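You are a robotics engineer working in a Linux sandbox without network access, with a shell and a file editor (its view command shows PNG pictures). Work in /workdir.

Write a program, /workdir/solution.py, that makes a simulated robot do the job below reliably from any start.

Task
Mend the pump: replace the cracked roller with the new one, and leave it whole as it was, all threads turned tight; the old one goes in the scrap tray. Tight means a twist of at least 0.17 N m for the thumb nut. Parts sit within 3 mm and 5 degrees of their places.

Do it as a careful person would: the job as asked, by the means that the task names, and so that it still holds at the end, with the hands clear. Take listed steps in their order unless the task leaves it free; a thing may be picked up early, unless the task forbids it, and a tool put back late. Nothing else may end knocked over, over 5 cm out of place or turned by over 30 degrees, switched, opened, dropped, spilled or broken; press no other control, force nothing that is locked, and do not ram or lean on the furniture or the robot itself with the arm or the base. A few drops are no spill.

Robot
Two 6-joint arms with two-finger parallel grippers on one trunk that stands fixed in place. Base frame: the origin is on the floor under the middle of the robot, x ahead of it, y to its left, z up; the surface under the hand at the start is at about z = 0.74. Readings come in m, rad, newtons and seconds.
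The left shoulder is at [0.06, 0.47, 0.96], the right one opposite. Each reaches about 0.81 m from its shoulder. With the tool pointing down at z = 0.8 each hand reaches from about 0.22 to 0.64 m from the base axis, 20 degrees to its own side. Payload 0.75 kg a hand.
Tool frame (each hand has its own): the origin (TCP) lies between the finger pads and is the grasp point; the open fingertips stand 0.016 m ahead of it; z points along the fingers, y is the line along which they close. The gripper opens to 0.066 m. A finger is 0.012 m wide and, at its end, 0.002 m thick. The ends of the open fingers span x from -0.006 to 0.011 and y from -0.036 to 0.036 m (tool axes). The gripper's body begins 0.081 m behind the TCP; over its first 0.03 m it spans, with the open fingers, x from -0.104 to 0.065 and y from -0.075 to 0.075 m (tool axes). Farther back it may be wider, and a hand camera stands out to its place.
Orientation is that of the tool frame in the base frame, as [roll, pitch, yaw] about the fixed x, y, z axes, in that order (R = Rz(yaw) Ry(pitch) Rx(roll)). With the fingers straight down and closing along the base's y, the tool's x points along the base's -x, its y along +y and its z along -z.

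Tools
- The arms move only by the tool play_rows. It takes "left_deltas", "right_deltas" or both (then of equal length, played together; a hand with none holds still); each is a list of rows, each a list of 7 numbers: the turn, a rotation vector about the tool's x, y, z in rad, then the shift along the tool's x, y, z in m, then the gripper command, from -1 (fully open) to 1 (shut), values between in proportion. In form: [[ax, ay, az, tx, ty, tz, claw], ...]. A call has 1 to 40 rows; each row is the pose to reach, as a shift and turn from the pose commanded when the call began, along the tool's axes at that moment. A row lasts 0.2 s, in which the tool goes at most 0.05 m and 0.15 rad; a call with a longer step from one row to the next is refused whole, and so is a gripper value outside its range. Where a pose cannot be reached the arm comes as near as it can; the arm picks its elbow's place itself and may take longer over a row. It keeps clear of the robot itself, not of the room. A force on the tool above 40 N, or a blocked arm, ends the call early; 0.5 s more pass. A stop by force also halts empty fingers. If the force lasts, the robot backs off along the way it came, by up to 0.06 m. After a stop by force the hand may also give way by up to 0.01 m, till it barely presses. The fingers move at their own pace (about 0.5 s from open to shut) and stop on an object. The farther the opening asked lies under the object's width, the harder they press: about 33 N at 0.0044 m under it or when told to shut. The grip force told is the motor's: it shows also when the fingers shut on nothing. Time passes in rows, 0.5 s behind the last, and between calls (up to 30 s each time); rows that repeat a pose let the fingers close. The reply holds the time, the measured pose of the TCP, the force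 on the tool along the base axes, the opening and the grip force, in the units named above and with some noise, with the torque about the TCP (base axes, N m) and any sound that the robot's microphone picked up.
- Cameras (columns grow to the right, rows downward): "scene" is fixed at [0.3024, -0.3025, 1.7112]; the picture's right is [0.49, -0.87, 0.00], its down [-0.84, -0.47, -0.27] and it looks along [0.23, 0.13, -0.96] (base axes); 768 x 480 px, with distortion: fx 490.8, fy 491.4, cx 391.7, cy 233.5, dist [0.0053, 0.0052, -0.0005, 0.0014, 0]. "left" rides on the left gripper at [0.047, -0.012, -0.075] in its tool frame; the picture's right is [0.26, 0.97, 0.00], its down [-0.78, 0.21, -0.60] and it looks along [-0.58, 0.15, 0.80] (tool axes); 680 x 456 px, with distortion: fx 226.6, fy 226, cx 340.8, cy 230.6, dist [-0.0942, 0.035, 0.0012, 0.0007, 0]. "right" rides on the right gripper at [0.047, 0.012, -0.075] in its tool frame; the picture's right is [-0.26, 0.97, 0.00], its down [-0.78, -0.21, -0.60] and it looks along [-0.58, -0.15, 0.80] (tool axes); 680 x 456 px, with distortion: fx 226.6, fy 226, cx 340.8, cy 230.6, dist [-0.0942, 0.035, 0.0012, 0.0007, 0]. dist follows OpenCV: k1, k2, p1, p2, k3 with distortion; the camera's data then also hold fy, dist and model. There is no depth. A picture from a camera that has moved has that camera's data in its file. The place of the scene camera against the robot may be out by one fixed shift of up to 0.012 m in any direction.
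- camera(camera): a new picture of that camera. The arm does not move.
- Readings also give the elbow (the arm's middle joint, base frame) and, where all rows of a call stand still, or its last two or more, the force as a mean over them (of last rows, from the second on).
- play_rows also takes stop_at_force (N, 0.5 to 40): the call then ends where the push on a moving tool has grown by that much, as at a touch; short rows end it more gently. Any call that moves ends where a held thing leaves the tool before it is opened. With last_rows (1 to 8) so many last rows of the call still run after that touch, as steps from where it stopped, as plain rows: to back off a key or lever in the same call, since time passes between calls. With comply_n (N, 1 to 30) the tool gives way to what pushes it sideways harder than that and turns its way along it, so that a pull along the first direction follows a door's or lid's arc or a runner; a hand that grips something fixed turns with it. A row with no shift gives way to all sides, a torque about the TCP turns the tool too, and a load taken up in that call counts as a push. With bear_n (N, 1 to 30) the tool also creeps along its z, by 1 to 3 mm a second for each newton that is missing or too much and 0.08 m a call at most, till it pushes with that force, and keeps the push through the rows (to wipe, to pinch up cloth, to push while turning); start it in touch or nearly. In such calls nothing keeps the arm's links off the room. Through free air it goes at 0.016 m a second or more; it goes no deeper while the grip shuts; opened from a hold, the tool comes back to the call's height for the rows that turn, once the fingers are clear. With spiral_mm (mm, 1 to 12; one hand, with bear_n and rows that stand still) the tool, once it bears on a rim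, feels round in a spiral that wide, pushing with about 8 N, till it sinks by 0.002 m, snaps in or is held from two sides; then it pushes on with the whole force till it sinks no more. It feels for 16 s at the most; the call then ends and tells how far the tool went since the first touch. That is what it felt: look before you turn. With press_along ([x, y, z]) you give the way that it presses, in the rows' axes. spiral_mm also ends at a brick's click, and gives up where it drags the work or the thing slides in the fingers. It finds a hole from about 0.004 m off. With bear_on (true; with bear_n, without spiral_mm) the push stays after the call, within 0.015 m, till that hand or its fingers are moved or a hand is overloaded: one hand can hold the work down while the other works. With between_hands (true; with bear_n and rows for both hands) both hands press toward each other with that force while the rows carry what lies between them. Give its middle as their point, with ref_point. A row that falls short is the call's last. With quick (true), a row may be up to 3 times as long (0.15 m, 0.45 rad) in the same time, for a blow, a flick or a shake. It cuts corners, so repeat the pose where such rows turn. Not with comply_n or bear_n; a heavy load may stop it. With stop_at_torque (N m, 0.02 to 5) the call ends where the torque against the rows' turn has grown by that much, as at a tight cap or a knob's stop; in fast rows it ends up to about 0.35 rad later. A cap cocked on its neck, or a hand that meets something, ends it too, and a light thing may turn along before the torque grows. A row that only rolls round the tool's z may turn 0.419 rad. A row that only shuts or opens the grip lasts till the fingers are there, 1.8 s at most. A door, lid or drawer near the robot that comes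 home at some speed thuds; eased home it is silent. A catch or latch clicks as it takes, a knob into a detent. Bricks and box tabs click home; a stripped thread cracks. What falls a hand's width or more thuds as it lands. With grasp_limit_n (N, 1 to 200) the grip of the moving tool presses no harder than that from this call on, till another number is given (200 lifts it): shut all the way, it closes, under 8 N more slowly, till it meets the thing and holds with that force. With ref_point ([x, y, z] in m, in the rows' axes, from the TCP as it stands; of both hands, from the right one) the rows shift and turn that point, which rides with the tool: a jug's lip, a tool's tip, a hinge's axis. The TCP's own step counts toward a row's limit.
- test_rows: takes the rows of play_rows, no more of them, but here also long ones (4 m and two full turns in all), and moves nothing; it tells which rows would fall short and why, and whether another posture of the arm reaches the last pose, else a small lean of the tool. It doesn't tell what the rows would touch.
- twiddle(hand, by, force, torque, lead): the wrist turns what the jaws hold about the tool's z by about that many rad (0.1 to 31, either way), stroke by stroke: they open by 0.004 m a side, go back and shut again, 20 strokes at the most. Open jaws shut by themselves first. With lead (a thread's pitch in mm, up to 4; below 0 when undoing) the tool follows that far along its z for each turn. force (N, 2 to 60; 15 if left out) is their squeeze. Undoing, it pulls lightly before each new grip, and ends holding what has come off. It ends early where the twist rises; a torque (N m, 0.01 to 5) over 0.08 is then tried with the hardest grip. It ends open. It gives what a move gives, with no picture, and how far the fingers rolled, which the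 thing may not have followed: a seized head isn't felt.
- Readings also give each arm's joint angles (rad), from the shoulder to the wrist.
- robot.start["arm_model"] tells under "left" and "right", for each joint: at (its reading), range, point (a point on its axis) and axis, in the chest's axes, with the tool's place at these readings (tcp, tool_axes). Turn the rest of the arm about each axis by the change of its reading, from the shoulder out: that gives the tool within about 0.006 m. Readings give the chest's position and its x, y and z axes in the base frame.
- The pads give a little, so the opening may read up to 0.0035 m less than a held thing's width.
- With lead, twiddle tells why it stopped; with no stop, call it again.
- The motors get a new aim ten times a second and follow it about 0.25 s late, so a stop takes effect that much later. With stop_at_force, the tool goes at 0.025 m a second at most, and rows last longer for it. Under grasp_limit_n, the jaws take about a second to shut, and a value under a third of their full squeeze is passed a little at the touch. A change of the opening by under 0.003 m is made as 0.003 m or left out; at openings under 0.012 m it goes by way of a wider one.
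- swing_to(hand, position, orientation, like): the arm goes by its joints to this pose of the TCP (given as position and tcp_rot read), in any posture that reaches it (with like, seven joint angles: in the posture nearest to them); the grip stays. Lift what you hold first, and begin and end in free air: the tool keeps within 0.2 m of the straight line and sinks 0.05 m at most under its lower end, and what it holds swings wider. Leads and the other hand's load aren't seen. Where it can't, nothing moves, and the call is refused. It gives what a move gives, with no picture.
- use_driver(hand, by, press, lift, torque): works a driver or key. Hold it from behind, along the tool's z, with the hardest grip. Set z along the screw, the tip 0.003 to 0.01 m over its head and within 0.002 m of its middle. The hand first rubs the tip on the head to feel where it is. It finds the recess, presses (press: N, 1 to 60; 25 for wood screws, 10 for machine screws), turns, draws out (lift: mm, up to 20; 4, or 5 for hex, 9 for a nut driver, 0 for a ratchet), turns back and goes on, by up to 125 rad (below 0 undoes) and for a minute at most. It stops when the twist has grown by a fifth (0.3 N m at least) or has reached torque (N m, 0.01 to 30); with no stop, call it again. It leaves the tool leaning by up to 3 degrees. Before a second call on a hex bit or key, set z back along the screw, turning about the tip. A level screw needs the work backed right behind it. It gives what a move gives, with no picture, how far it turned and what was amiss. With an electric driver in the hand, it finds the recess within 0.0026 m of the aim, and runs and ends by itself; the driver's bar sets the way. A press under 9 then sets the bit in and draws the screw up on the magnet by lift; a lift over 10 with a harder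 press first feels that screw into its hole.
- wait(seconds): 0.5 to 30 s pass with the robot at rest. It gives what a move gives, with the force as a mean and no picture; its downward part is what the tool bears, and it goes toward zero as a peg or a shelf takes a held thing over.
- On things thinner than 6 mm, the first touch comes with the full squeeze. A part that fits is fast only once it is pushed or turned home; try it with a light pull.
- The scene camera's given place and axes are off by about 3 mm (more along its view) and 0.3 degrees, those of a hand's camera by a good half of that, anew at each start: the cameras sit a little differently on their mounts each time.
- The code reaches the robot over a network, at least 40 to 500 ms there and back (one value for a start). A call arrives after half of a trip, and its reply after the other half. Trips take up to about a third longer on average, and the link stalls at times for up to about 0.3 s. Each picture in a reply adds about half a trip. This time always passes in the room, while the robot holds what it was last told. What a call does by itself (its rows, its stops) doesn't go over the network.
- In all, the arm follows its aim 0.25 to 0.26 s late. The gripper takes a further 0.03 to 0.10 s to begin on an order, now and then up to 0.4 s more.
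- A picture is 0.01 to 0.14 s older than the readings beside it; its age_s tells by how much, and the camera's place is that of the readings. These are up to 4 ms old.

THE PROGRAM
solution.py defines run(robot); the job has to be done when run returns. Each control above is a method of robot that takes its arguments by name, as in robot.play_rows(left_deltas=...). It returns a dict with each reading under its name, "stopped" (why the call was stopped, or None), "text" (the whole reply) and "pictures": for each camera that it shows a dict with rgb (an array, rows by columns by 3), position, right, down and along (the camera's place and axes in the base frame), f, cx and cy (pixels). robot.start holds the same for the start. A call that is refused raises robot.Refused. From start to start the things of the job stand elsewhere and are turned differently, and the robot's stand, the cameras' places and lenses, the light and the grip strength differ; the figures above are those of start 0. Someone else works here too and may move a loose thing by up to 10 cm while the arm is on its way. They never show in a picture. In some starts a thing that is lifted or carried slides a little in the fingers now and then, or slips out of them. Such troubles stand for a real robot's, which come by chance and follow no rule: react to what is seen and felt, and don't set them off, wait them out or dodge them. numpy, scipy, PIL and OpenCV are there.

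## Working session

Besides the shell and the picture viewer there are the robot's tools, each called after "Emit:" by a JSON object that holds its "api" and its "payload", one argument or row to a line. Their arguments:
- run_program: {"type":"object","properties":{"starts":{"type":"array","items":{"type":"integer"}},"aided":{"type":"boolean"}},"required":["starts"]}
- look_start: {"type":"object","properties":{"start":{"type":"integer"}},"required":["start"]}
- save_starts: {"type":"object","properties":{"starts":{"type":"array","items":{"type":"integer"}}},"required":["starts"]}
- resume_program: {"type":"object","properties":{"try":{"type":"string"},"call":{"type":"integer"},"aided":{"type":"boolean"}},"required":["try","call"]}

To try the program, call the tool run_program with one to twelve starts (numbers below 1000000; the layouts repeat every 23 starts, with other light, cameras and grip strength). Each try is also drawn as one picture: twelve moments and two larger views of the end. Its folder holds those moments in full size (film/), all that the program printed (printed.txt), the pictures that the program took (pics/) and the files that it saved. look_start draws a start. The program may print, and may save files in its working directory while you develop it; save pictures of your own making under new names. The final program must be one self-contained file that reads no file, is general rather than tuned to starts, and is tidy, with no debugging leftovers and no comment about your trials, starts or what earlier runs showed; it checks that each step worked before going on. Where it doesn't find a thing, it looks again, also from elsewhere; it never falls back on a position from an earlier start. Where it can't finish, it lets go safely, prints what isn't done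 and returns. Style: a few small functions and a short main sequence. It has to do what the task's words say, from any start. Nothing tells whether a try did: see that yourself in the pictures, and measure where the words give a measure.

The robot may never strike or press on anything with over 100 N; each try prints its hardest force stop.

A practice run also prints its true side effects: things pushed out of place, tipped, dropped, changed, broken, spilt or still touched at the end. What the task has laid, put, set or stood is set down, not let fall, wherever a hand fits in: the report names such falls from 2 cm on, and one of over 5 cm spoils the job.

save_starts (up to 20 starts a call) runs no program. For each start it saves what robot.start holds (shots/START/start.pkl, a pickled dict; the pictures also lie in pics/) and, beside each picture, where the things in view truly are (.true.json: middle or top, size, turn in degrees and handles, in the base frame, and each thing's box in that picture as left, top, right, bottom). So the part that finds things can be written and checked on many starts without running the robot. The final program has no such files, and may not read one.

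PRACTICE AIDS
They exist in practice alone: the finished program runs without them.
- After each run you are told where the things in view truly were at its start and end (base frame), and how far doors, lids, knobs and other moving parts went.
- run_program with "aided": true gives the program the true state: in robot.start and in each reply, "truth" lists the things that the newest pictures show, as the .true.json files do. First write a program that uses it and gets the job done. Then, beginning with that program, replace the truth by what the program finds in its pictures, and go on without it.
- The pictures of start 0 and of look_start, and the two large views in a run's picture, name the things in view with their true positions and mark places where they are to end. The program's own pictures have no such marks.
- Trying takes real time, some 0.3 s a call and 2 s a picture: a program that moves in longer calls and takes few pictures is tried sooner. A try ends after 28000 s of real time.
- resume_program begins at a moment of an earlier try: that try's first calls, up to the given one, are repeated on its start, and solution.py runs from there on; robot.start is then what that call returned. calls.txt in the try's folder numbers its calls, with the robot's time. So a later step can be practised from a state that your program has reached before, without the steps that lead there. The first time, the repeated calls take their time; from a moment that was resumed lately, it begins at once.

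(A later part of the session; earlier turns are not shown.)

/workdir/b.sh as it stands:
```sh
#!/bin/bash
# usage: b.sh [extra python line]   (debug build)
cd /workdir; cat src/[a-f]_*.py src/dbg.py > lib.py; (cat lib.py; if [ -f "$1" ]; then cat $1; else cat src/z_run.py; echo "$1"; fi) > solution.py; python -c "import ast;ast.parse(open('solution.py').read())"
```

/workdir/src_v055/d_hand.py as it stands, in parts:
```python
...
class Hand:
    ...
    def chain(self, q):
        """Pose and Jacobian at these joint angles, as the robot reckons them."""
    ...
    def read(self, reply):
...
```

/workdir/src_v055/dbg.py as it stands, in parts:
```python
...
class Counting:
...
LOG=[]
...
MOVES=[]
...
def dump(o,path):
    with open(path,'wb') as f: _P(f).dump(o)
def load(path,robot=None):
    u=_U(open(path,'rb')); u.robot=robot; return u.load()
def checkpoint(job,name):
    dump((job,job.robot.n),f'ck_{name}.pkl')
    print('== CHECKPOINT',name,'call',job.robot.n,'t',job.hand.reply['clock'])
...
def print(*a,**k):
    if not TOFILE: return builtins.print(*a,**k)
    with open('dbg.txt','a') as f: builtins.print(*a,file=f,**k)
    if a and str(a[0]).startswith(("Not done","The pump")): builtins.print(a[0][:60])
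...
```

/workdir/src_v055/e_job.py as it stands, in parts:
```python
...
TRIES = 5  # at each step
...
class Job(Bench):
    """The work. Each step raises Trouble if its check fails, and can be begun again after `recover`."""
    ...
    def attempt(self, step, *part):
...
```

```bash
cd /workdir && sed -n 1,380p src/e_job.py
```

```text
# ---------------------------------------------------------------- the job

TRIES = 5  # at each step
GENTLE, SEATED = 10, 0.15  # the grip that spins a nut, and the twist that no free nut needs
TIGHT, LOOSE, PITCH = 0.111, 0.117, 0.001  # a nut's heights on the pump, and its way in one turn
LOOKOUTS = [np.array([x, side * y, TABLE]) for side in (1, -1)
            for x, y in ((0.26, 0.05), (0.42, 0.2), (0.6, 0.15), (0.6, 0.35), (0.42, 0.4), (0.26, 0.25))]


class Part(Thing):
    """A loose part of the pump, which comes free `rise` above its seat.

    The fingers take it `hold` above its foot, and at its seat up to `play` rad off square (0: it is not round)."""

    def __init__(self, name, shape, tone, sides, seat, rise, hold, play):
        super().__init__(name, shape, tone, sides)
        self.seat, self.rise, self.hold, self.play = shift(seat[0] / 1000, 0, seat[1]), rise, hold, play

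    def grasp(self, hand, pose, yaw=0.0, lean=0.0):
        """The tool's pose in the part's frame, to take it from above as it stands or lies at `pose`."""
        hold, play, square = (self.hold, self.play, 0) if upright(pose) else (self.height / 2, 0, np.pi / 2)
        off = wrap(hand.heading(pose) - bearing(pose[:, 0]) - square, np.pi)
        yaw += hand.heading(pose) - off + np.clip(off, -play, play)
        tool = hand.leaned(shift(*apply(pose, UP * hold)) @ downward(yaw) @ turn(y=-lean))
        return inv(pose) @ tool @ shift(z=0.003 - 0.008 * tilt(tool))

    def span(self, held):
        """An opening that clears the part."""
        return min(np.ptp(apply(inv(held), self.shape[0][0])[:, 1]) + 0.013, OPEN)


class Bench:
    """What is known of the things on the table. One hand works at a time, while the other is parked."""

    def __init__(self, robot):
        self.robot = robot
        self.hands = [Hand(robot, "left"), Hand(robot, "right")]
        self.pump = Thing("pump", HOUSING, (-0.11, 0.22, -0.78))
        self.tray = Thing("scrap tray", TRAY, (0.89, 0.11, -0.75))
        self.board = Thing("spares board", BOARD, (-0.56, 0.15, -0.5))
        self.nuts = [Part("thumb nut", NUT, (-0.07, 0.19, -1.45), 4, (way * STUD_X, TIGHT), 0.006, 0.011, 2) for way in (1, -1)]
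        self.cover = Part("cover", COVER, (-0.07, 0.07, -0.3), 1, (0, 0.075), 0.016, 0.044, 0)
        self.bridge = Part("bridge", BRIDGE, (0.57, -0.38, -0.8), 2, (0, 0.0944), 0.009, 0.007, 0)
        self.old = Part("cracked roller", ROLLER, (0.22, -0.3, -0.75), 2, (PIN_X, 0.066), 0.037, 0.021, 0.15)
        self.new = Part("new roller", ROLLER, (-0.03, 0.09, 0), 2, (PIN_X, 0.066), 0.037, 0.021, 0.15)
        self.mounted = [self.old, self.bridge, self.cover, *self.nuts]
        self.things = [self.pump, self.tray, self.board, self.new, *self.mounted]
        self.pump_yaw = 0.0
        self.hand, self.load, self.held = self.hands[0], None, None  # held: the tool's pose in the load's frame

    def seat(self, part):
        return self.pump.pose @ part.seat

    def place(self, thing):
        return self.seat(thing) if thing in self.mounted else thing.pose

    def nearest(self, pose, wanted=None):
        """The hand for a place: the wanted one if it reaches there, else the nearer one."""
        if wanted and wanted.serves(pose):
            return wanted
        return min(self.hands, key=lambda hand: apart(hand.shoulder, pose))

    def use(self, hand):
        if hand is not self.hand:
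            self.hand.park()
            self.hand = hand
        if not hand.calibrated and self.pump.pose is not None:
            self.face(self.pump.pose)
            self.sight()
            hand.calibrated = True

    def face(self, pose, yaw=0.0):
        """Bring the hand's camera over a place, or as near as it goes."""
        hand, reach = self.hand, np.interp(apart(self.hand.shoulder, pose), [0.27, 0.62, 0.78], [0.26, 0.61, 0.67])
        place = apply(hand.shoulder @ turn(z=hand.heading(pose)), [reach, 0, 0])
        hand.width = hand.width if self.load else OPEN
        hand.go(hand.above(hand.pose), hand.above(shift(*place) @ downward(hand.heading(pose) + yaw)))

    def hiding(self, but=None):
        """The fingers and their load, which hide things from the hand's camera."""
        if self.load in (None, but):
            return self.hand.fingers()
        return self.hand.fingers() + placed(self.load.opaque, self.hand.pose @ inv(self.held), 30, False)

    def sight(self):
        """Look at the pump, and learn from it where the hand truly is, or else where the pump has slid to."""
        hand, likely = self.hand, self.pump.pose
        view, others, slack = hand.look(), self.hiding(), [0.01] * 3 + [0.05] * 3
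        shapes = [sum((placed(part.opaque, part.seat, 5, False) for part in self.mounted), body) for body in (TOP, HOUSING)]
        fits = [view.fit(shape, likely, others, slack) for shape in shapes]
        for shape in shapes:
            if best(fits)[1] < 0.85:
                pose = view.search(shape, likely, others, 0.04, 0.002, np.linspace(-0.12, 0.12, 7))
                fits.append(view.fit(shape, pose, others, slack, WIDE))
        pose, quality, information = best(fits)
        shape = shapes[[f[1] for f in fits].index(quality) % 2]; print('  ', np.round([f[1] for f in fits], 2), end='')  # DBG
        measured = likely @ inv(pose) @ hand.pose
        print('  sight', mm(gap(measured, hand.pose)), round(quality, 2), end=' '); quality < .9 and show(view, placed(shape, pose) + others, 'sight') is None  # DBG
        if quality < 0.65:
            raise Trouble("the pump is not where it was")
        lever = carry(shift(*-measured[:3, 3]) @ likely)
        if not hand.learn(measured, 4 * lever @ inv(information) @ lever.T + np.diag([1e-8] * 3 + [1e-6] * 3)):
            self.place_pump(pose)
        view.pose = hand.pose @ hand.mount
        return view

    def visit_pump(self, yaw=0.0):
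        self.use(self.nearest(self.pump.pose))
        self.face(self.pump.pose, yaw)
        return self.sight()

    def place_pump(self, pose):
        """Take the pump to stand level at this pose, and the same way round as before."""
        self.pump_yaw += wrap(bearing(pose[:, 0]) - self.pump_yaw, np.pi)
        self.pump.pose = shift(*pose[:2, 3], TABLE) @ turn(z=self.pump_yaw)
        print('PUMP', mm(gap(self.pump.pose, shift())))  # DBG

    def measure(self, part, view, likely):
        """Where a part is in a close view."""
        others = self.hiding(part)
        pose, quality, _ = view.fit(part.shape, likely, others, np.r_[[0.002] * 3, 0.01 + 0.03 * abs(likely[2, :3])])
        for start in (likely, view.search(part.shape, likely, others, 0.012, 0.001)):
            other, merit, _ = view.fit(part.shape, start, others, [0.004] * 3 + [0.1] * 3, WIDE)
            if merit > quality + 0.12:
                pose, quality = other, merit
        print('  measure', part.name, mm(gap(pose, likely)), round(quality, 2)); show(view, placed(part.shape, pose) + others, part.name[:3]); LOG.append((part.name, _N[0], view.raw, view.pose, likely, pose, others, self.robot.last.get('truth'), self.pump.pose))  # DBG
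        if quality < (0.55 if part not in (self.load, *self.mounted) else 0.45 if part.opaque else 0.2):
            raise Trouble(f"the {part.name} is not where it should be")
        return pose

    def overview(self):
        self.hand.park()
        return View(self.robot.camera(camera="scene")["pictures"]["scene"])

    def close_view(self, place):
        self.use(self.hand if self.load else self.nearest(shift(*place), self.hand))
        self.face(shift(*place))
        view = self.hand.look()
        view.aim = np.r_[place[:2], TABLE]
        return view

    def views(self, thing):
        """Ever more views in which a thing may show: where it was, where its colour shows, and all over the table."""
        if thing.pose is not None:
            yield self.close_view(thing.middle(thing.pose))
        overview = self.overview()
        if not isinstance(thing, Part):
            yield overview
        for place in overview.patches(thing) + LOOKOUTS:
            yield self.close_view(place)

    def spot(self, thing, view):
        """The thing's likeliest pose on the table in a view, and how well it fits there."""
        others = self.hiding() + ([] if thing is self.pump else placed(HOUSING, self.pump.pose, 10, False))
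        places = view.patches(thing) + [view.aim] * isinstance(thing, Part)  # glare may hide its colour
        farthest = view.f * thing.radius / 7
        fits = [view.match(thing, place, others) for place in places if norm(place - view.pose[:3, 3]) < farthest]
        if isinstance(thing, Part):  # a fit from afar is never sure
            fits = [(pose, quality if apart(pose, view.pose) < 0.2 else min(quality, 0.7))
                    for pose, quality in fits if not self.is_twin(thing, pose)]
        merit = lambda fit: fit[1] + (fit[1] > 0.7 and thing.pose is not None and apart(fit[0], thing.pose) < 0.02)
        pose, quality = max(fits, key=merit, default=(None, 0))
        print(' find', thing.name, len(places), round(quality, 2), quality and mm(gap(pose, shift()))); show(view, quality and placed(thing.shape, pose) + others, 'find'); LOG.append(('find ' + thing.name, _N[0], view.raw, view.pose, None, pose, others, self.robot.last.get('truth'), self.pump.pose))  # DBG
        return pose, quality

    def is_twin(self, part, pose):
        """Whether another part of the same shape is known to be at this pose."""
        twins = [self.place(thing) for thing in self.things if thing.shape is part.shape and thing is not part]
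        twins += [self.pump.pose @ turn(z=np.pi) @ part.seat] * (part.shape is ROLLER)  # the roller that stays
        return any(norm((part.middle(twin) - part.middle(pose))[:2]) < 0.015 for twin in twins)

    def find(self, thing):
        enough = 0.55 if thing in (self.tray, self.board) else 0.7
        for view in self.views(thing):
            pose, quality = self.spot(thing, view)
            if 0.45 < quality <= enough:
                pose, quality = self.spot(thing, self.close_view(thing.middle(pose)))
            if quality > enough:
                thing.pose = pose
                return
        if isinstance(thing, Part):
            thing.pose = self.pump.pose  # the one place that is left
        raise Trouble(f"the {thing.name} is nowhere to be seen")

    def pump_is_there(self):
        try:
            self.visit_pump()
        except Trouble:
            self.pump.pose = None
        return self.pump.pose is not None

    def find_pump(self):
        if self.pump.pose is not None and self.pump_is_there():
            return
        for view in self.views(self.pump):
            pose, quality = self.spot(self.pump, view)
            if quality > 0.45:
                self.place_pump(self.hand.levelled(pose))
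                if self.pump_is_there():
                    return
        raise Trouble("the pump is nowhere to be seen")

    def find_on_pump(self, part):
        """Where a part is on the pump, or None. Views from three sides tell its height too."""
        looks, pump = [], self.pump.pose
        for yaw in (0, 1.2, -1.2):
            view, back = self.visit_pump(yaw), pump @ inv(self.pump.pose)
            view.pose = back @ view.pose
            looks.append((view, placed(self.hiding(), back)))
            LOG.append(('survey ' + part.name, _N[0], view.raw, view.pose, part.seat, None, looks[-1][1], self.robot.last.get('truth'), pump))  # DBG
        for guesses in chain([[pump @ part.seat]], (view.perches(part, pump) for view, _ in looks)):
            fits = [fit_all(part, guess, looks) for guess in guesses]
            pose, quality = best((pose, 0 if self.is_twin(part, pose) else quality) for pose, quality in fits)
            print(' on pump', part.name, round(quality, 2), mm(gap(inv(pump) @ pose, shift()))); [show(v, placed(part.shape, pose) + o, 'on') for v, o in looks]  # DBG
            if quality > 0.65:
                return self.pump.pose @ inv(pump) @ pose

    def room(self, part, held):
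        """How far the hand keeps from all other things when it reaches for a part."""
        points = apply(part.pose @ held, gripper_points(part.span(held)))
        hulls = [ConvexHull(solid[0]).equations for thing in self.things if thing not in (part, self.board)
                 and self.place(thing) is not None for solid in placed(thing.shape, self.place(thing)) if len(solid[0]) > 48]
        return min((points @ hull[:, :3].T + hull[:, 3]).max(1).min() for hull in hulls)

    def roomy_grasp(self, part):
        """The plainest grasp that has room, and that the arm can make."""
        hand, step = self.hand, np.pi / (6 if part.play and tilt(part.pose) < 0.7 else 2)

        def merit(choice):
            held = part.grasp(hand, part.pose, *choice)
            return min(self.room(part, held), 0.003) - np.abs(choice) @ [0.001, 0.004] + hand.reaches(part.pose @ held)
        return part.grasp(hand, part.pose, *max(product(np.arange(-np.pi, 3, step), (0, 0.3, 0.55)), key=merit))

    def free_spot(self, part, hands, lean):
        """A place on the table with room for a part and the fingers, which all these hands reach."""
        places = BENCH[::5, ::5].reshape(-1, 3)
        away = lambda pose: norm(places[:, :2] - pose[:2, 3], axis=1)
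        reach = np.max([away(hand.shoulder) for hand in hands], axis=0)
        fit = np.all([hand.leeway(places, lean) > 0 for hand in hands], axis=0)
        fit &= (reach < 0.635) & (away(self.hand.shoulder) < 0.575) & (abs(places[:, 1]) < 0.5)
        room = np.min([away(thing.pose) - thing.radius - part.radius - 0.04 * (thing is self.pump) for thing in self.things
                       if thing.pose is not None and thing not in (part, *self.mounted)], axis=0)
        merit = np.minimum(room, 0.05) - 0.1 * away(shift(0.33, 0.28 * np.mean([hand.sign for hand in hands])))
        merit += 2 * np.minimum(room, 0) - 1.5 * np.maximum(reach, 0.575)  # far out only if cramped
        return shift(*places[fit][merit[fit].argmax()])


class Job(Bench):
    """The work. Each step raises Trouble if its check fails, and can be begun again after `recover`."""

    def check_hold(self, view):
        """See how the load sits in the fingers now. False if that does not show."""
        if self.hand.opening < EMPTY:
            raise Trouble(f"the {self.load.name} is not in the fingers")
        with suppress(Trouble):
            self.held = inv(self.measure(self.load, view, self.hand.pose @ inv(self.held))) @ self.hand.pose
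            return True
        return False

    def reach_for(self, part, held):
        """Bring the open fingers round a part."""
        hand, mounted = self.hand, part in self.mounted
        hand.width = part.span(held)
        hand.hover((self.seat(part) if mounted else part.pose) @ held)
        view = self.sight() if mounted else hand.look()
        pose = self.seat(part) if mounted else self.measure(part, view, part.pose)
        part.pose = shift(z=max(TABLE - 0.001 - part.foot(pose), 0)) @ pose  # nothing lies under the table's top
        hand.settle(shift(z=0.022) @ part.pose @ held, 0.003, 0.01)  # in line first, lest a finger land on the part
        hand.settle(part.pose @ held, 0.001)

    def lift(self, part):
        """Grip a part and pull lightly. True if it comes free; if not, the hand eases back."""
        hand = self.hand
        hand.grip(0)
        state(hand, 'gripped')  # DBG
        gripped, risen = hand.pose, 0
        for pull in (0.014, 0.018, 0.022, 0.026):
            with suppress(Trouble):  # the joints' friction alone can cause a stop
                hand.slide(UP * (part.rise + pull - risen), free=False)
            risen = hand.pose[2, 3] - gripped[2, 3]
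            state(hand, f'  risen {risen:.4f}')  # DBG
            if hand.opening < EMPTY or not 0.004 < risen < part.rise + 0.006:
                break
        if hand.opening > EMPTY and risen < part.rise + 0.002:
            hand.slide(-UP * (abs(risen) + 0.001), free=False)
            return False
        if part in self.mounted:
            self.mounted.remove(part)
        self.load, self.held = part, inv(part.pose) @ gripped
        self.check_hold(hand.look())
        return True

    def take(self, part, held):
        self.reach_for(part, held)
        if not self.lift(part):
            raise Trouble(f"the {part.name} does not come free")

    def let_go(self):
        hand, part = self.hand, self.load
        part.pose, self.load = hand.pose @ inv(self.held), None
        hand.grip(part.span(self.held))
        hand.slide(UP * 0.03)

    def put(self, pose):
        """Set the load down."""
        hand, part = self.hand, self.load
        hand.hover(pose @ self.held, 0.015)
        self.check_hold(hand.look())
        hand.slide(UP * (part.foot(pose) - part.foot(hand.pose @ inv(self.held)) - 0.004), free=False)
        state(hand, 'down'); print(mm(gap(hand.pose @ inv(self.held), pose)))  # DBG
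        self.let_go()
        part.pose = self.measure(part, hand.look(), part.resting(part.pose))

    def lean_for(self, part):
        return tilt(part.grasp(self.hand_for(part), self.seat(part)))

    def set_aside(self, *others):
        """Set the load on a free spot: if it stands, in reach of other hands too; if it lies, with its top to the shoulder."""
        hand, part = self.hand, self.load
        rest = part.rest(part.pose)
        hands, lean = ({hand, *others}, max(tilt(self.held), self.lean_for(part))) if upright(rest) else ({hand}, 0.45)
        spot = self.free_spot(part, hands, lean)
        back = (turn(z=0.4 * hand.sign) @ rest)[:, 2] if abs(rest[2, 2]) < 0.7 else (rest @ self.held)[:, 0]
        self.put(spot @ turn(z=hand.heading(spot) - bearing(-back)) @ rest)

    def tip_up(self, part):
        """Give a part a quarter turn: take it aslant, and set it down aslant with the wrist rolled half round."""
        middle, heading = shift(*part.middle(part.pose)), self.hand.heading(part.pose)
        off = wrap(heading - bearing(part.pose[:, 2]), np.pi) if tilt(part.pose) > 0.7 else 0
        self.take(part, inv(part.pose) @ middle @ downward(heading - off) @ turn(y=-0.8) @ shift(z=0.002))
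        pose = middle @ downward(heading + 2.7 * self.hand.sign) @ turn(y=0.68) @ inv(self.held)
        self.put(shift(z=TABLE - part.foot(pose)) @ pose)

    def bring(self, part, hand):
        """See to it that a loose part stands upright in reach of a hand."""
        for again in range(5):
            if part.pose is not None:
                self.use(self.nearest(part.pose, hand))
            self.find(part)
            if upright(part.pose) and hand.serves(part.pose) and hand.leeway(part.pose[:, 3], self.lean_for(part)) > -0.025:
                if again or self.room(part, part.grasp(hand, part.pose)) > 0.003:
                    return
            self.use(self.nearest(part.pose, self.hand))
            self.square_up(part)
            self.take(part, self.roomy_grasp(part))
            self.set_aside(hand)
            if not upright(part.pose):
                self.tip_up(part)
        raise Trouble(f"the {part.name} does not stand in reach")

    def square_up(self, part, held=downward(0)):
        """Of the poses that an upright part's symmetry allows, choose the one that lets the hand face it."""
        if upright(part.pose):
            angle = self.hand.heading(part.pose) - bearing(-(part.pose @ held)[:, 0])
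            part.pose = part.pose @ turn(z=angle if part.play else angle - wrap(angle, np.pi))

    def hand_for(self, part):
        """The hand that takes a part to where it belongs. Of two that are about as near, the one that has the part."""
        goal = self.tray.pose if part is self.old else self.seat(part) if part in self.nuts else self.pump.pose
        return min(self.hands, key=lambda hand: apart(hand.shoulder, goal) + 0.05 * apart(hand.shoulder, self.place(part)))

    def fetch(self, part, goal):
        """Get a part into the hand that serves its goal, held as that goal needs it."""
        hand = self.hand_for(part)
        if part in self.mounted:
            self.use(self.nearest(self.pump.pose))
            self.take(part, part.grasp(self.hand, self.seat(part)))
            if self.hand is hand:
                return
            self.set_aside(hand)
        self.bring(part, hand)
        self.use(hand)
        held = part.grasp(hand, goal)
        self.square_up(part, held)
        self.take(part, held)

    def press_home(self, part):
        """Lower the load onto its seat, ever more firmly where it sticks once it is in. True if it gets there."""
        hand, push, before = self.hand, 0.003, 1
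        while push < 0.02:
```

```bash
cd /workdir && sed -n 380,622p src/e_job.py; cat src/z_run.py; cat src/dbg.py; cat tr.sh v.sh
```

```text
        while push < 0.02:
            miss = gap(self.seat(part), hand.pose @ inv(self.held))
            left = -miss[2]
            print('  press', mm(miss), hand.force)  # DBG
            if left > before - 0.001:
                if left < 0.0025:
                    self.check_hold(self.sight())
                    return (hand.pose @ inv(self.held) - self.seat(part))[2, 3] < 0.003
                if left > part.rise - 0.003:
                    break
                push += 0.005
            before = left
            try:
                hand.slide(np.r_[miss[:2], -min(left, 0.009) - push], free=False)
            except Trouble:
                break
        return False

    def mount(self, part):
        if part in self.mounted:
            return
        self.fetch(part, self.seat(part))
        hand = self.hand
        hand.hover(self.seat(part) @ self.held, part.rise + 0.014)
        for k in range(8):
            if not self.check_hold(self.sight()):
                raise Trouble(f"the {part.name} sits askew in the fingers")
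            home = self.seat(part) @ self.held
            way = apply(turn(z=2.4 * k), [0.0005 * np.sqrt(k), 0, part.rise + 0.005])
            hand.go(hand.offset(hand.angles(home), way), speed=0.04)
            hand.settle(shift(*way) @ home, 0.0005)
            if self.press_home(part):
                break
            hand.slide(UP * (home[2, 3] - hand.pose[2, 3] + part.rise + 0.013), free=False)
        else:
            raise Trouble(f"the {part.name} does not go onto its seat")
        self.mounted.append(part)
        self.let_go()
        view = self.sight()
        if not self.seated(part, self.measure(part, view, self.seat(part))):
            raise Trouble(f"the {part.name} does not sit as it should")

    def seated(self, part, pose):
        """Whether a part at this pose is on its seat; a nut's is anywhere along its thread."""
        off, height = inv(self.seat(part)) @ pose, pose[2, 3] - TABLE
        if part in self.nuts:
            off[2, 3] = height - np.clip(height, TIGHT, LOOSE)
        return norm(off[:3, 3]) < 0.0028 and tilt(off) < 0.08 and upright(off)

    def set_to(self, nut):
        """Bring the fingers round a nut on the pump. Gives the widest sweep that the arm has there."""
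        self.use(self.nearest(self.seat(nut)))
        self.reach_for(nut, nut.grasp(self.hand, self.seat(nut)))
        return self.hand.take_stance()

    def stroke(self, nut, sweep, force):
        """Swing back with open fingers, grip the nut and turn it from -sweep to sweep. Gives the twist at the end."""
        hand, hold, height = self.hand, UP * 0.0075, nut.seat[2, 3] - PITCH * sweep / np.pi
        hand.wind(apply(nut.pose, hold), -sweep, 0.036)
        with suppress(Trouble):
            nut.pose = self.measure(nut, hand.look(), shift(*nut.pose[:3, 3]))
        miss = apply(nut.pose, hold) - hand.pose[:3, 3]
        print('    miss', mm(np.r_[miss, 0, 0, 0]))  # DBG
        if norm(miss[:2]) > 0.0025 or abs(miss[2]) > 0.004:
            hand.settle(shift(*miss) @ hand.pose, 0.002, 0.0035)
        nut.seat[2, 3] = min(nut.seat[2, 3], height)  # the safe guess, should the stroke be cut short
        hand.wind(hand.pose[:3, 3], sweep, 0, force)
        state(hand, f'stroke {sweep:.2f} twist {hand.twist:.2f}'); print([(o['centre'][2], o['yaw']) for o in LOG[-1][7] or [] if 'nut' in o['name'] and norm(o['centre'] - nut.pose[:3, 3]) < .03])  # DBG
        if hand.opening < 0.018:
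            raise Trouble("the fingers lost the thumb nut")
        nut.seat[2, 3] = np.clip(height, TIGHT, LOOSE)
        return hand.twist

    def unscrew(self, nut):
        """Spin a nut up to just short of its thread's end, then turn on and pull by turns till it comes off."""
        widest = self.set_to(nut)
        left = (LOOSE - nut.seat[2, 3]) / PITCH * np.pi - 0.65
        if left > 0:
            self.stroke(nut, -0.4, HARD)
            for _ in range(count := int(left / widest) + 1):
                self.stroke(nut, -left / count, GENTLE)
        for _ in range(10):
            self.stroke(nut, -min(0.7, widest), GENTLE)
            if self.lift(nut):
                return self.hand.rise()
        self.leave(nut)
        raise Trouble("the thumb nut does not come off")

    def tighten(self, nut):
        """Spin a nut down, then feel for its seat in short strokes, and go on till the twist has been firm."""
        widest = self.set_to(nut)
        twist, firmness = self.stroke(nut, 0.25, HARD), 0
        most = 0.12 if self.hand.stance is None else 0.08  # that one stroke counts: a leaning hand feels less surely
        while twist < SEATED and (left := (nut.seat[2, 3] - TIGHT) / PITCH * np.pi) > 0.9:
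            self.stroke(nut, min(left - 0.6, widest), GENTLE)
        for _ in range(30):
            twist = self.stroke(nut, 0.1 if twist > SEATED else 0.25, HARD)
            firmness += np.clip(twist - SEATED, 0, most)
            if firmness > 0.21:
                return self.leave(nut)
        self.leave(nut)
        raise Trouble("the thumb nut does not get tight")

    def fasten(self, nut):
        if nut not in self.mounted:
            nut.seat[2, 3] = LOOSE
        self.mount(nut)
        self.tighten(nut)

    def leave(self, nut):
        """Draw the fingers off a nut, and check that it has come as far as it was turned."""
        hand = self.hand
        hand.wind(hand.pose[:3, 3], 0, 0.038)
        hand.slide(UP * 0.035)
        height = self.measure(nut, self.sight(), self.seat(nut))[2, 3] - TABLE
        hand.rise()
        if abs(height - nut.seat[2, 3]) > 0.0025:
            nut.seat[2, 3] = np.clip(height - PITCH, TIGHT, LOOSE)
            raise Trouble("the thumb nut has not followed the fingers")

    def look_round(self):
        for hand in self.hands:
            hand.park()
            hand.see_fingers()
        self.find_pump()
        self.find(self.tray)
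        with suppress(Trouble):
            self.find(self.board)
        self.new.pose = self.board.pose

    def lay_ready(self):
        self.find(self.new)
        self.bring(self.new, self.hand_for(self.new))

    def take_off(self, part):
        if part not in self.mounted:
            return self.find(part)
        if part in self.nuts:
            self.unscrew(part)
        else:
            self.fetch(part, self.seat(part))
        self.set_aside()

    def spot_crack(self):
        """The cracked roller is the one that has gone brown."""
        tops = np.array([disc(7.5, 94, x) for x in (-PIN_X, PIN_X)])
        brown = np.median(self.visit_pump().tones(apply(self.pump.pose, tops)) @ [1, -1, 0], axis=1)
        print('brown', brown)  # DBG
        if not brown.min() < min(brown.max() - 0.3, 0.5):
            raise Trouble("the rollers cannot be told apart")
        way = np.sign(brown[1] - brown[0])
        self.old.seat[0, 3] = way * PIN_X / 1000
        self.new.seat = self.old.seat @ shift(-way * 0.0007)  # its rim has to get past the tube

    def in_tray(self, part):
        self.find(self.tray)
        self.find(part)
        return (abs(part.middle(inv(self.tray.pose) @ part.pose)) < [0.06, 0.045, 0.03]).all()

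    def scrap(self, part):
        if part in self.mounted or not self.in_tray(part):
            self.fetch(part, self.tray.pose)
            self.find(self.tray)
            spot = shift(*self.tray.pose[:2, 3], TABLE + 0.004)
            self.put(spot @ turn(z=self.hand.heading(spot) - bearing(-self.held[:, 0])))

    def recover(self):
        """Come clear with empty fingers, whatever was going on."""
        hand, part = self.hand, self.load
        if part:
            hand.grip(0)
        if part and hand.opening < EMPTY:
            part.pose, self.load = hand.pose @ inv(self.held), None
        if not self.load:
            hand.grip(min(hand.opening + 0.012, max(hand.width, 0.037)))
        if hand.pose[2, 3] < TRAVEL - 0.02:
            hand.slide(UP * 0.04, free=False)
        hand.rise()
        if self.load:
            self.set_aside()

    def grope(self, part):
        """Feel for the cover's handle on the pump, since a clear thing does not show there. Gives its pose, or None."""
        hand, held = self.hand, part.grasp(self.hand, self.seat(part))
        hand.width = 0.036
        hand.hover(self.seat(part) @ held, 0.035)
        self.sight()
        hand.settle(shift(z=0.02) @ self.seat(part) @ held, 0.002)
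        for hand.width in (0.036, 0.036, 0.036, 0.036, 0.028, 0.02, 0):
            hand.slide(-UP * min(gap(hand.pose, self.seat(part) @ held)[2], 0.005), free=False)
            state(hand, 'grope')  # DBG
        return hand.pose @ inv(held) if hand.opening > EMPTY else None

    def clear_pump(self, part):
        """See whether a part is on its seat. If it lies on the pump in any other way, take it off."""
        pose = self.find_on_pump(part) if part.opaque else self.grope(part)
        if part in self.mounted:
            self.mounted.remove(part)
        if pose is None:
            return
        part.pose = pose
        if not part.opaque:
            self.lift(part)
        elif self.seated(part, pose):
            return self.mounted.append(part)
        else:
            self.square_up(part)
            self.take(part, self.roomy_grasp(part))
        self.set_aside()

    def review(self, part=None):
        """Look what has become of the pump, and of a part that was last seen on or over it."""
        self.find_pump()
        if part and self.place(part) is not None and apart(self.place(part), self.pump.pose) < 0.15:
            self.clear_pump(part)

    def attempt(self, step, *part):
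        for again in range(TRIES):
            try:
                if again:
                    self.recover()
                    self.review(*part)
                step(*part)
                return True
            except (Trouble, self.robot.Refused) as trouble:
                print(f"Trouble: {trouble}.")
                state(self.hand, 'trouble'); truth(self.robot)  # DBG
        return False

    def steps(self):
        yield "find the pump and the scrap tray", self.look_round
        yield "lay the new roller ready", self.lay_ready
        for part in (*self.nuts, self.cover, self.bridge):
            yield f"take off the {part.name}", self.take_off, part
        yield "tell which roller is cracked", self.spot_crack
        yield "put it in the scrap tray", self.scrap, self.old
        for part in (self.new, self.bridge, self.cover):
            yield f"mount the {part.name}", self.mount, part
        for nut in self.nuts:
            yield "screw a thumb nut on tight", self.fasten, nut
        yield "check the scrap tray", self.scrap, self.old


def run(robot):
    robot = Counting(robot)  # DBG
    if RESUME: robot.start = pickle.load(open('/workdir/shots/0/start.pkl', 'rb'))  # DBG
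    job = Job(robot)
    steps = list(job.steps())
    if RESUME: job = restore(robot._r, RESUME[0]); steps = list(job.steps())[RESUME[1]:]  # DBG
    while steps and job.attempt(*steps[0][1:]):
        steps.pop(0)
        checkpoint(job, str(14 - len(steps)))  # DBG
        if 14 - len(steps) == STOP: break  # DBG
    with suppress(Trouble, robot.Refused):
        if steps:
            job.recover()
        job.hand.park()
    print("Not done: " + "; ".join(step[0] for step in steps) + "." if steps else "The pump is mended.")
    dump(LOG, 'log.pkl'); dump(MOVES, 'moves.pkl')  # DBG
import pickle
np.set_printoptions(suppress=True,linewidth=200,precision=4)
_N=[0]
def mm(e): return str(np.round(np.array(e[:3])*1e3,1))+str(np.round(np.degrees(e[3:]),1))
def show(view,shape,tag,k=2):
    im=(255*(np.clip(cv2.resize(view.image[...,::-1],None,fx=k,fy=k,interpolation=cv2.INTER_CUBIC),0,255)/255.)**0.7).astype(np.uint8)
    if shape:
        for p in (view.pixels(flat(view.outline(shape)[0]))+.5)*k-.5: cv2.circle(im,tuple(np.rint(p).astype(int)),1,(0,255,0),-1)
    _N[0]+=1
    if tag: cv2.imwrite(f'd{_N[0]:03d}_{tag}.jpg',im)
    return im
def truth(robot,names=None):
    if 'truth' not in robot.start: return
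    r=robot.camera(camera='scene')
    for o in r.get('truth',[]):
        if 'centre' in o and (names is None or any(n in o['name'] for n in names)): print('   T',o['name'],o['centre'],o['yaw'],o['tilt'],end=';')
    print()
def extra(r): return [l for l in r['text'].split('\n') if not l.startswith(('left_','right_','chest'))]
def state(h,tag=''): print(tag,'t',h.reply['clock'],'p',np.round(h.pose[:3,3]*1e3,1),'op',h.opening,'F',h.force,'M',h.moment,'gf',h.reply[h.side+'_finger_force'],[l for l in extra(h.reply)[1:] if 'joints allow' not in l])
def heading(h,p): return bearing(np.array(p[:2])-h.points[1][:2])
def pump_truth(t):
    T={o['name']:o for o in t}; c=T['pump cover']['centre']
    return shift(c[0],c[1],0.74)@turn(z=np.radians(T['pump cover']['yaw']))
class Counting:
    def __init__(s,robot,n=0): TOFILE.append(1); s._r,s.n,s.start,s.Refused=robot,n,robot.start,robot.Refused
    def __getattr__(s,name):
        f=getattr(s._r,name)
        def call(**kw):
            if name=='play_rows' and DROP and DROP[0].load is DROP[1]:
                key=next(k for k in kw if 'deltas' in k); rows=np.array(kw[key])
                way=np.cumsum(norm(np.diff(np.r_[np.zeros((1,3)),rows[:,3:6]],axis=0),axis=1))
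                if way[-1]>DROP[2]:
                    k=np.searchsorted(way,DROP[2]); rows=rows[:k+3]; rows[k:,6]=1-2*(DROP[0].hand.opening+.012)/OPEN
                    print('! DROP',DROP[1].name); DROP.clear()
                    f(**{key:rows.tolist()}); r=f(**{key:[[0]*6+[1]]*3}); s.n+=2; s.last=r
                    return {**r,'stopped':'injected drop'}
                DROP[2]-=way[-1]
            r=f(**kw); s.n+=1; s.last=r
            return r
        return call
LOG=[]
DROP=[]
RESUME=None
STOP=99
MOVES=[]
import io
class _P(pickle.Pickler):
    def persistent_id(s,o):
        if isinstance(o,Counting): return 'robot'
        if isinstance(o,type) and o.__name__ in ('Job','Hand','Part','View','Thing'): return o.__name__
class _U(pickle.Unpickler):
    def persistent_load(s,i): return s.robot if i=='robot' else globals()[i]
def dump(o,path):
    with open(path,'wb') as f: _P(f).dump(o)
def load(path,robot=None):
    u=_U(open(path,'rb')); u.robot=robot; return u.load()
def checkpoint(job,name):
    dump((job,job.robot.n),f'ck_{name}.pkl')
    print('== CHECKPOINT',name,'call',job.robot.n,'t',job.hand.reply['clock'])
def restore(robot,path):
    r=Counting(robot); job,r.n=load(path,r); r.last=robot.start
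    job.cover.shape=COVER
    return job

import builtins,os
def print(*a,**k):
    if not TOFILE: return builtins.print(*a,**k)
    with open('dbg.txt','a') as f: builtins.print(*a,file=f,**k)
    if a and str(a[0]).startswith(("Not done","The pump")): builtins.print(a[0][:60])
TOFILE=[]
#!/bin/bash
# tr.sh runprefix : troubles in short
for d in /workdir/runs/$1*; do echo "== $(basename $d)"; grep -hoE "(Trouble: .{0,75}|! DROP.*|== CHECKPOINT [0-9]+| on pump.{0,42}|Not done.{0,30}|The pump is mended)" $d/dbg.txt | sed -E 's/== CHECKPOINT /#/; s/Trouble: /T:/; s/stopped in row [0-9]+ //; s/ +/ /g; s/ on pump [a-z ]+/ on /; s/\]\[.*/]/; s/T:injected drop.//; s/the force on the tool passed its limit at/F/; s/ \(the read.*//' | tr '\n' ' '; echo; done
#!/bin/bash
# v.sh run from to : condensed log between checkpoints
sed -n "/CHECKPOINT $2 /,/CHECKPOINT $3 /p" $(ls /workdir/runs/$1/dbg.txt /workdir/runs/$1/printed.txt 2>/dev/null | head -1) | grep -v "^   T " | sed -E 's/(miss|press) (\[[^]]*\])\[[^]]*\]/\1 \2/; s/ M \[[^]]*\]//; s/; the commanded pose is now the measured one//; s/ +/ /g; s/\[ /[/g; s/ \[\]$//' | awk '{ if ($1=="miss") printf "%s", substr($0,6); else printf "\n%s", $0 }' | cut -c1-230
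```

```bash
cd /workdir && ./b.sh "STOP=2" && tail -3 solution.py && cat near.py sub.py | head -40; cat e23.py
```

```text
    print("Not done: " + "; ".join(step[0] for step in steps) + "." if steps else "The pump is mended.")
    dump(LOG, 'log.pkl'); dump(MOVES, 'moves.pkl')  # DBG
STOP=2
import re,sys,glob
for d in sorted(glob.glob(f'runs/{sys.argv[1]}*/dbg.txt')):
    t=open(d).read(); out=[]; ck=0; run=0
    for l in t.split('\n'):
        if m:=re.match(r'== CHECKPOINT (\d+)',l): ck=int(m[1])
        if m:=re.match(r' find ([a-z ]+) \d (\S+)',l):
            run+=1
            if float(m[2])>(.55 if m[1][0]=='s' else .45 if m[1]=='pump' else .7):
                if run>1: out.append(f'#{ck} find {m[1][:7]} x{run}')
                if float(m[2])<.77 and m[1][0] not in 'sp': out.append(f'#{ck} find {m[1][:7]} q{m[2]}')
                run=0
        if (m:=re.search(r'sight \[.*\] (\S+) ',l)) and float(m[1])<.78: out.append(f'#{ck} sight {m[1]}')
        if (m:=re.search(r'measure ([a-z ]+) \[.*\] (\S+)',l)) and float(m[2])<(.3 if m[1]=='cover' else .56): out.append(f'#{ck} m {m[1][:7]} {m[2]}')
    print(d[14:-8],'; '.join(out)[:330])
def sub(p,*pairs):
    s=open(p).read()
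    for a,b in pairs:
        assert s.count(a)>=1,(p,a)
        s=s.replace(a,b)
    open(p,'w').write(s)
def run(robot):
    rng=np.random.default_rng(int(robot.start['pictures']['scene']['rgb'].sum()))
    robot = Counting(robot)
    job = Job(robot)
    steps = list(job.steps())
    while steps:
        step=steps[0]; DROP.clear()
        if len(step)>2 and rng.random()<.6:
            off=step[1].__name__ in('take_off','scrap')
            DROP[:]=job,step[2],(rng.uniform(.03,.085) if off else rng.uniform(0,.08)) if step[2] is job.cover else rng.uniform(.05,.12) if off else rng.uniform(0.1,.55)
        if not job.attempt(*step[1:]): break
        steps.pop(0)
        checkpoint(job, str(14 - len(steps)))
    with suppress(Trouble, robot.Refused):
        if steps:
            job.recover()
        job.hand.park()
    print("Not done: " + steps[0][0] + str(len(steps)) if steps else "The pump is mended.")
    dump(LOG, 'log.pkl'); dump(MOVES, 'moves.pkl')
```

Emit:
{"api": "run_program", "payload": {
  "starts": [4834],
  "aided": true
}}

```text
start 4834: the program ran to its end; ended at 232 s after 91 calls; force stops 0; side effects: none; picture: runs/057_start4834/film.png
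truly, at the start (base frame, m): dosing pump housing middle [0.455, -0.143, 0.801], turned -126.0 degrees; pump roller middle [0.47, -0.132, 0.82], turned -126.0 degrees; new roller middle [0.636, 0.119, 0.751], turned -94.0 degrees; roller bridge middle [0.46, -0.146, 0.84], turned -126.0 degrees; pump cover middle [0.46, -0.146, 0.841], turned -126.0 degrees; thumb nut middle [0.496, -0.097, 0.86], turned -126.0 degrees; thumb nut middle [0.425, -0.196, 0.86], turned -126.0 degrees; cracked roller middle [0.45, -0.16, 0.82], turned -126.0 degrees; scrap tray top [0.629, -0.381, 0.744], turned -110.0 degrees; doser spares board middle [0.568, 0.155, 0.75], turned -93.0 degrees; scrap tray middle [0.629, -0.381, 0.752], turned -110.0 degrees
truly, at the end (base frame, m): dosing pump housing middle [0.455, -0.143, 0.801], turned -126.0 degrees; pump roller middle [0.47, -0.132, 0.82], turned -126.0 degrees; new roller middle [0.33, 0.006, 0.754], turned -164.0 degrees; roller bridge middle [0.46, -0.146, 0.84], turned -126.0 degrees; pump cover middle [0.46, -0.146, 0.841], turned -126.0 degrees; thumb nut middle [0.496, -0.097, 0.86], turned -126.0 degrees; cracked roller middle [0.45, -0.16, 0.82], turned -126.0 degrees; scrap tray top [0.629, -0.381, 0.744], turned -110.0 degrees; scrap tray middle [0.629, -0.381, 0.752], turned -110.0 degrees
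Not done: take off the thumb nut; take off the thumb nut; ta
```

```bash
cd /workdir && ./v.sh 057_start4834 1 2; grep "   T " runs/057_start4834/dbg.txt | grep -o "T new roller[^;]*"; diff <(head -60 runs/056_start4834/calls.txt) <(head -60 runs/057_start4834/calls.txt) | head -20; ls runs/056_start4834/pics | grep png | tr '\n' ' '
```

```text
== CHECKPOINT 1 call 17 t 33.7
 [0.32 0.4 0.77 0.95] sight [-11.5 -8.5 0.9][-0.4 0.6 -0.4] 0.95 chi 0
 find new roller 3 0.97 [611.6 104.1 750.8][71.7 65.4 65.4]
 find new roller 2 0.9 [612.7 106.5 752. ][71.1 66.4 66.4]
 measure new roller [-0. 0.3 -0.1][0. -0. 0.] 0.09
Trouble: the new roller is not where it should be.
trouble t 60.9 p [626.3 106.7 779.5] op 0.036 F [0. -0.8 0.9] gf 0.1
 [0.97 0.97] sight [-0.3 0.3 0.1][0. -0.2 -0. ] 0.97 chi 0
 find new roller 3 0.94 [673.5 165.8 748.9][9.8 122.5 122.5]
 find new roller 3 1.0 [670.7 166. 751.4][9.7 122.6 122.6]
 measure new roller [1.4 3.4 1.7][0.9 0.1 1.1] 0.81 [2.5 2.7 3.1] [1.4 -1.2 3.4] [1.4 -1.2 -18.6] [1.2 0. -0.5] [0.8 -0.4 0. ]
gripped t 110.3 p [673.5 183.5 754.2] op 0.0208 F [12.7 -6.1 0.9] gf 33.2
 risen 0.0386 t 113.5 p [668.8 185.1 792.8] op 0.0208 F [9.1 -3.7 -2.5] gf 32.7
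 risen 0.0501 t 115.9 p [668.1 186. 804.4] op 0.0208 F [-10.4 4.9 -3.1] gf 33.1
 measure new roller [0.5 -0.3 -0.7][0. -0. 0.4] 0.9
 measure new roller [0.1 -0.2 -0.3][0.1 0. -0.7] 0.91
down t 126.7 p [438.6 129.6 752.3] op 0.0208 F [-2.2 2.6 1.5] gf 33.3
[0.1 -0.5 -0.4][-0.2 -0.4 -0.1]
 measure new roller [-4.7 -1.6 -0.2][-0.1 -0.9 0.6] 0.87
 measure new roller [4.9 1.3 1.3][1.1 0.7 1.1] 0.75 [1.6 2. -4.7] [1.6 2. -26.7] [-0.5 -0.5 -0.2]
gripped t 144.4 p [441.5 128.2 750.6] op 0.0208 F [1.6 -1.4 -0.2] gf 32.3
 risen 0.0483 t 147.5 p [440.8 129.8 798.9] op 0.0208 F [3.2 -1.5 -4.1] gf 33.0
 measure new roller [0.9 0.7 -0. ][-0.1 -0. -0.6] 0.65
 measure new roller [-0.3 0.1 0.7][0.2 -0. -0.1] 0.7
down t 163.5 p [437.6 125.4 753.4] op 0.0208 F [0.2 1.3 2.2] gf 32.9
[2.2 -2.3 0.9][-0.2 -1.3 -0.6]
 measure new roller [-0.2 0.2 0.7][0.1 -0.1 -0.1] 0.72
 find new roller 5 0.93 [430.2 120.8 741.4][-0. 0. 120.3]
 measure new roller [2.4 3.2 -0.3][-0.7 0.9 1. ] 0.82 [4.2 3.5 -1. ] [-0.5 -0.2 -1. ] [-0.5 -0.2 -23. ] [0.8 -0.3 0.5]
gripped t 191.7 p [432.3 124.3 758.9] op 0.0208 F [-8. 7.2 0. ] gf 32.8
 risen 0.0489 t 194.9 p [431.2 124.9 807.8] op 0.0208 F [-0.5 -0.5 -1.1] gf 32.9
 measure new roller [0.6 -0.7 -0.6][0.1 -0.1 0.1] 0.71
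 measure new roller [0.2 0. -0. ][0. -0.3 -0.1] 0.72
down t 204.8 p [319.2 -0.3 758.4] op 0.0208 F [-3.5 6.6 4.6] gf 33.2
[0.2 -1.4 0. ][-0.3 -0.5 0.1]
 measure new roller [-1.1 0.4 0.5][-0.3 -0.1 -0. ] 0.82
 find new roller 5 0.95 [318.9 -2.1 740.8][0. -0. 14.7]
== CHECKPOINT 2 call 87 t 223.0
T new roller [0.681, 0.194, 0.751] -7.0 90
3,60c3,60
< 3 4.6 s swing_to
< 4 5.0 s camera
< 5 6.4 s swing_to
< 6 6.9 s camera
< 7 14.0 s play_rows
< 8 14.5 s camera
< 9 18.8 s swing_to
< 10 24.2 s play_rows
< 11 24.6 s camera
< 12 27.7 s play_rows
< 13 28.3 s camera
< 14 30.8 s swing_to
< 15 31.3 s camera
< 16 33.1 s swing_to
< 17 33.6 s camera
< 18 35.3 s swing_to
< 19 43.6 s play_rows
< 20 44.1 s camera
< 21 50.2 s play_rows
000_left.png 000_right.png 000_scene.png 002_left.png 004_right.png 007_scene.png 010_left.png 014_right.png 016_right.png 019_scene.png 021_scene.png 025_left.png 028_left.png 030_left.png 033_left.png 043_right.png 047_left.png 049_left.png 052_left.png 055_left.png 077_right.png 082_left.png 084_left.png 087_left.png 107_right.png 111_left.png 114_left.png 116_left.png 136_right.png 140_left.png 142_left.png 144_left.png 
```

Emit:
{"api": "save_starts", "payload": {
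  "starts": [4834]
}}

```text
shots/4834: start.pkl, pics/000_scene.true.json, pics/000_right.true.json, pics/000_left.true.json
```

```bash
cd /workdir && tail -4 runs/056_start4834/calls.txt && cat > e30.py <<'EOF'
def run(robot):
    now = robot.start
    robot = Counting(robot); robot.start = pickle.load(open('/workdir/shots/4834/start.pkl','rb'))
    if 'truth' in now: robot.start['truth']=now['truth']
    job = Job(robot)
    for h in job.hands: h.read(now); h.aim = h.chain(h.q)[0]
    steps = list(job.steps())[:2]
    global TRIES; TRIES=2
    while steps and job.attempt(*steps[0][1:]):
        steps.pop(0)
        checkpoint(job, str(2 - len(steps)))
    print("Not done" if steps else "The pump ok")
    dump(LOG, 'log.pkl'); dump(MOVES, 'moves.pkl')
EOF
./b.sh e30.py
```

```text
126 307.4 s play_rows
127 310.2 s play_rows
128 311.4 s swing_to
129 314.2 s swing_to
```

Emit:
{"api": "resume_program", "payload": {
  "try": "056_start4834",
  "call": 129,
  "aided": true
}}

```text
start 4834: the program ran to its end; ended at 526 s after 88 calls; force stops 0; side effects: none; picture: runs/059_start4834/film.png
truly, at the start (base frame, m): dosing pump housing middle [0.455, -0.143, 0.801], turned -126.0 degrees; pump roller middle [0.47, -0.132, 0.82], turned -126.0 degrees; new roller middle [0.636, 0.119, 0.751], turned -94.0 degrees; roller bridge middle [0.46, -0.146, 0.84], turned -126.0 degrees; pump cover middle [0.46, -0.146, 0.841], turned -126.0 degrees; thumb nut middle [0.496, -0.097, 0.86], turned -126.0 degrees; thumb nut middle [0.425, -0.196, 0.86], turned -126.0 degrees; cracked roller middle [0.45, -0.16, 0.82], turned -126.0 degrees; scrap tray top [0.629, -0.381, 0.744], turned -110.0 degrees; doser spares board middle [0.568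, 0.155, 0.75], turned -93.0 degrees; scrap tray middle [0.629, -0.381, 0.752], turned -110.0 degrees
truly, at the end (base frame, m): dosing pump housing middle [0.455, -0.143, 0.801], turned -126.0 degrees; new roller middle [0.682, 0.029, 0.751], turned -62.0 degrees; thumb nut middle [0.496, -0.097, 0.86], turned -126.0 degrees; scrap tray top [0.629, -0.381, 0.744], turned -110.0 degrees; doser leaflet middle [0.817, -0.023, 0.873], turned -79.0 degrees; doser spares board middle [0.568, 0.155, 0.75], turned -93.0 degrees; scrap tray middle [0.629, -0.381, 0.752], turned -110.0 degrees
Not done
```

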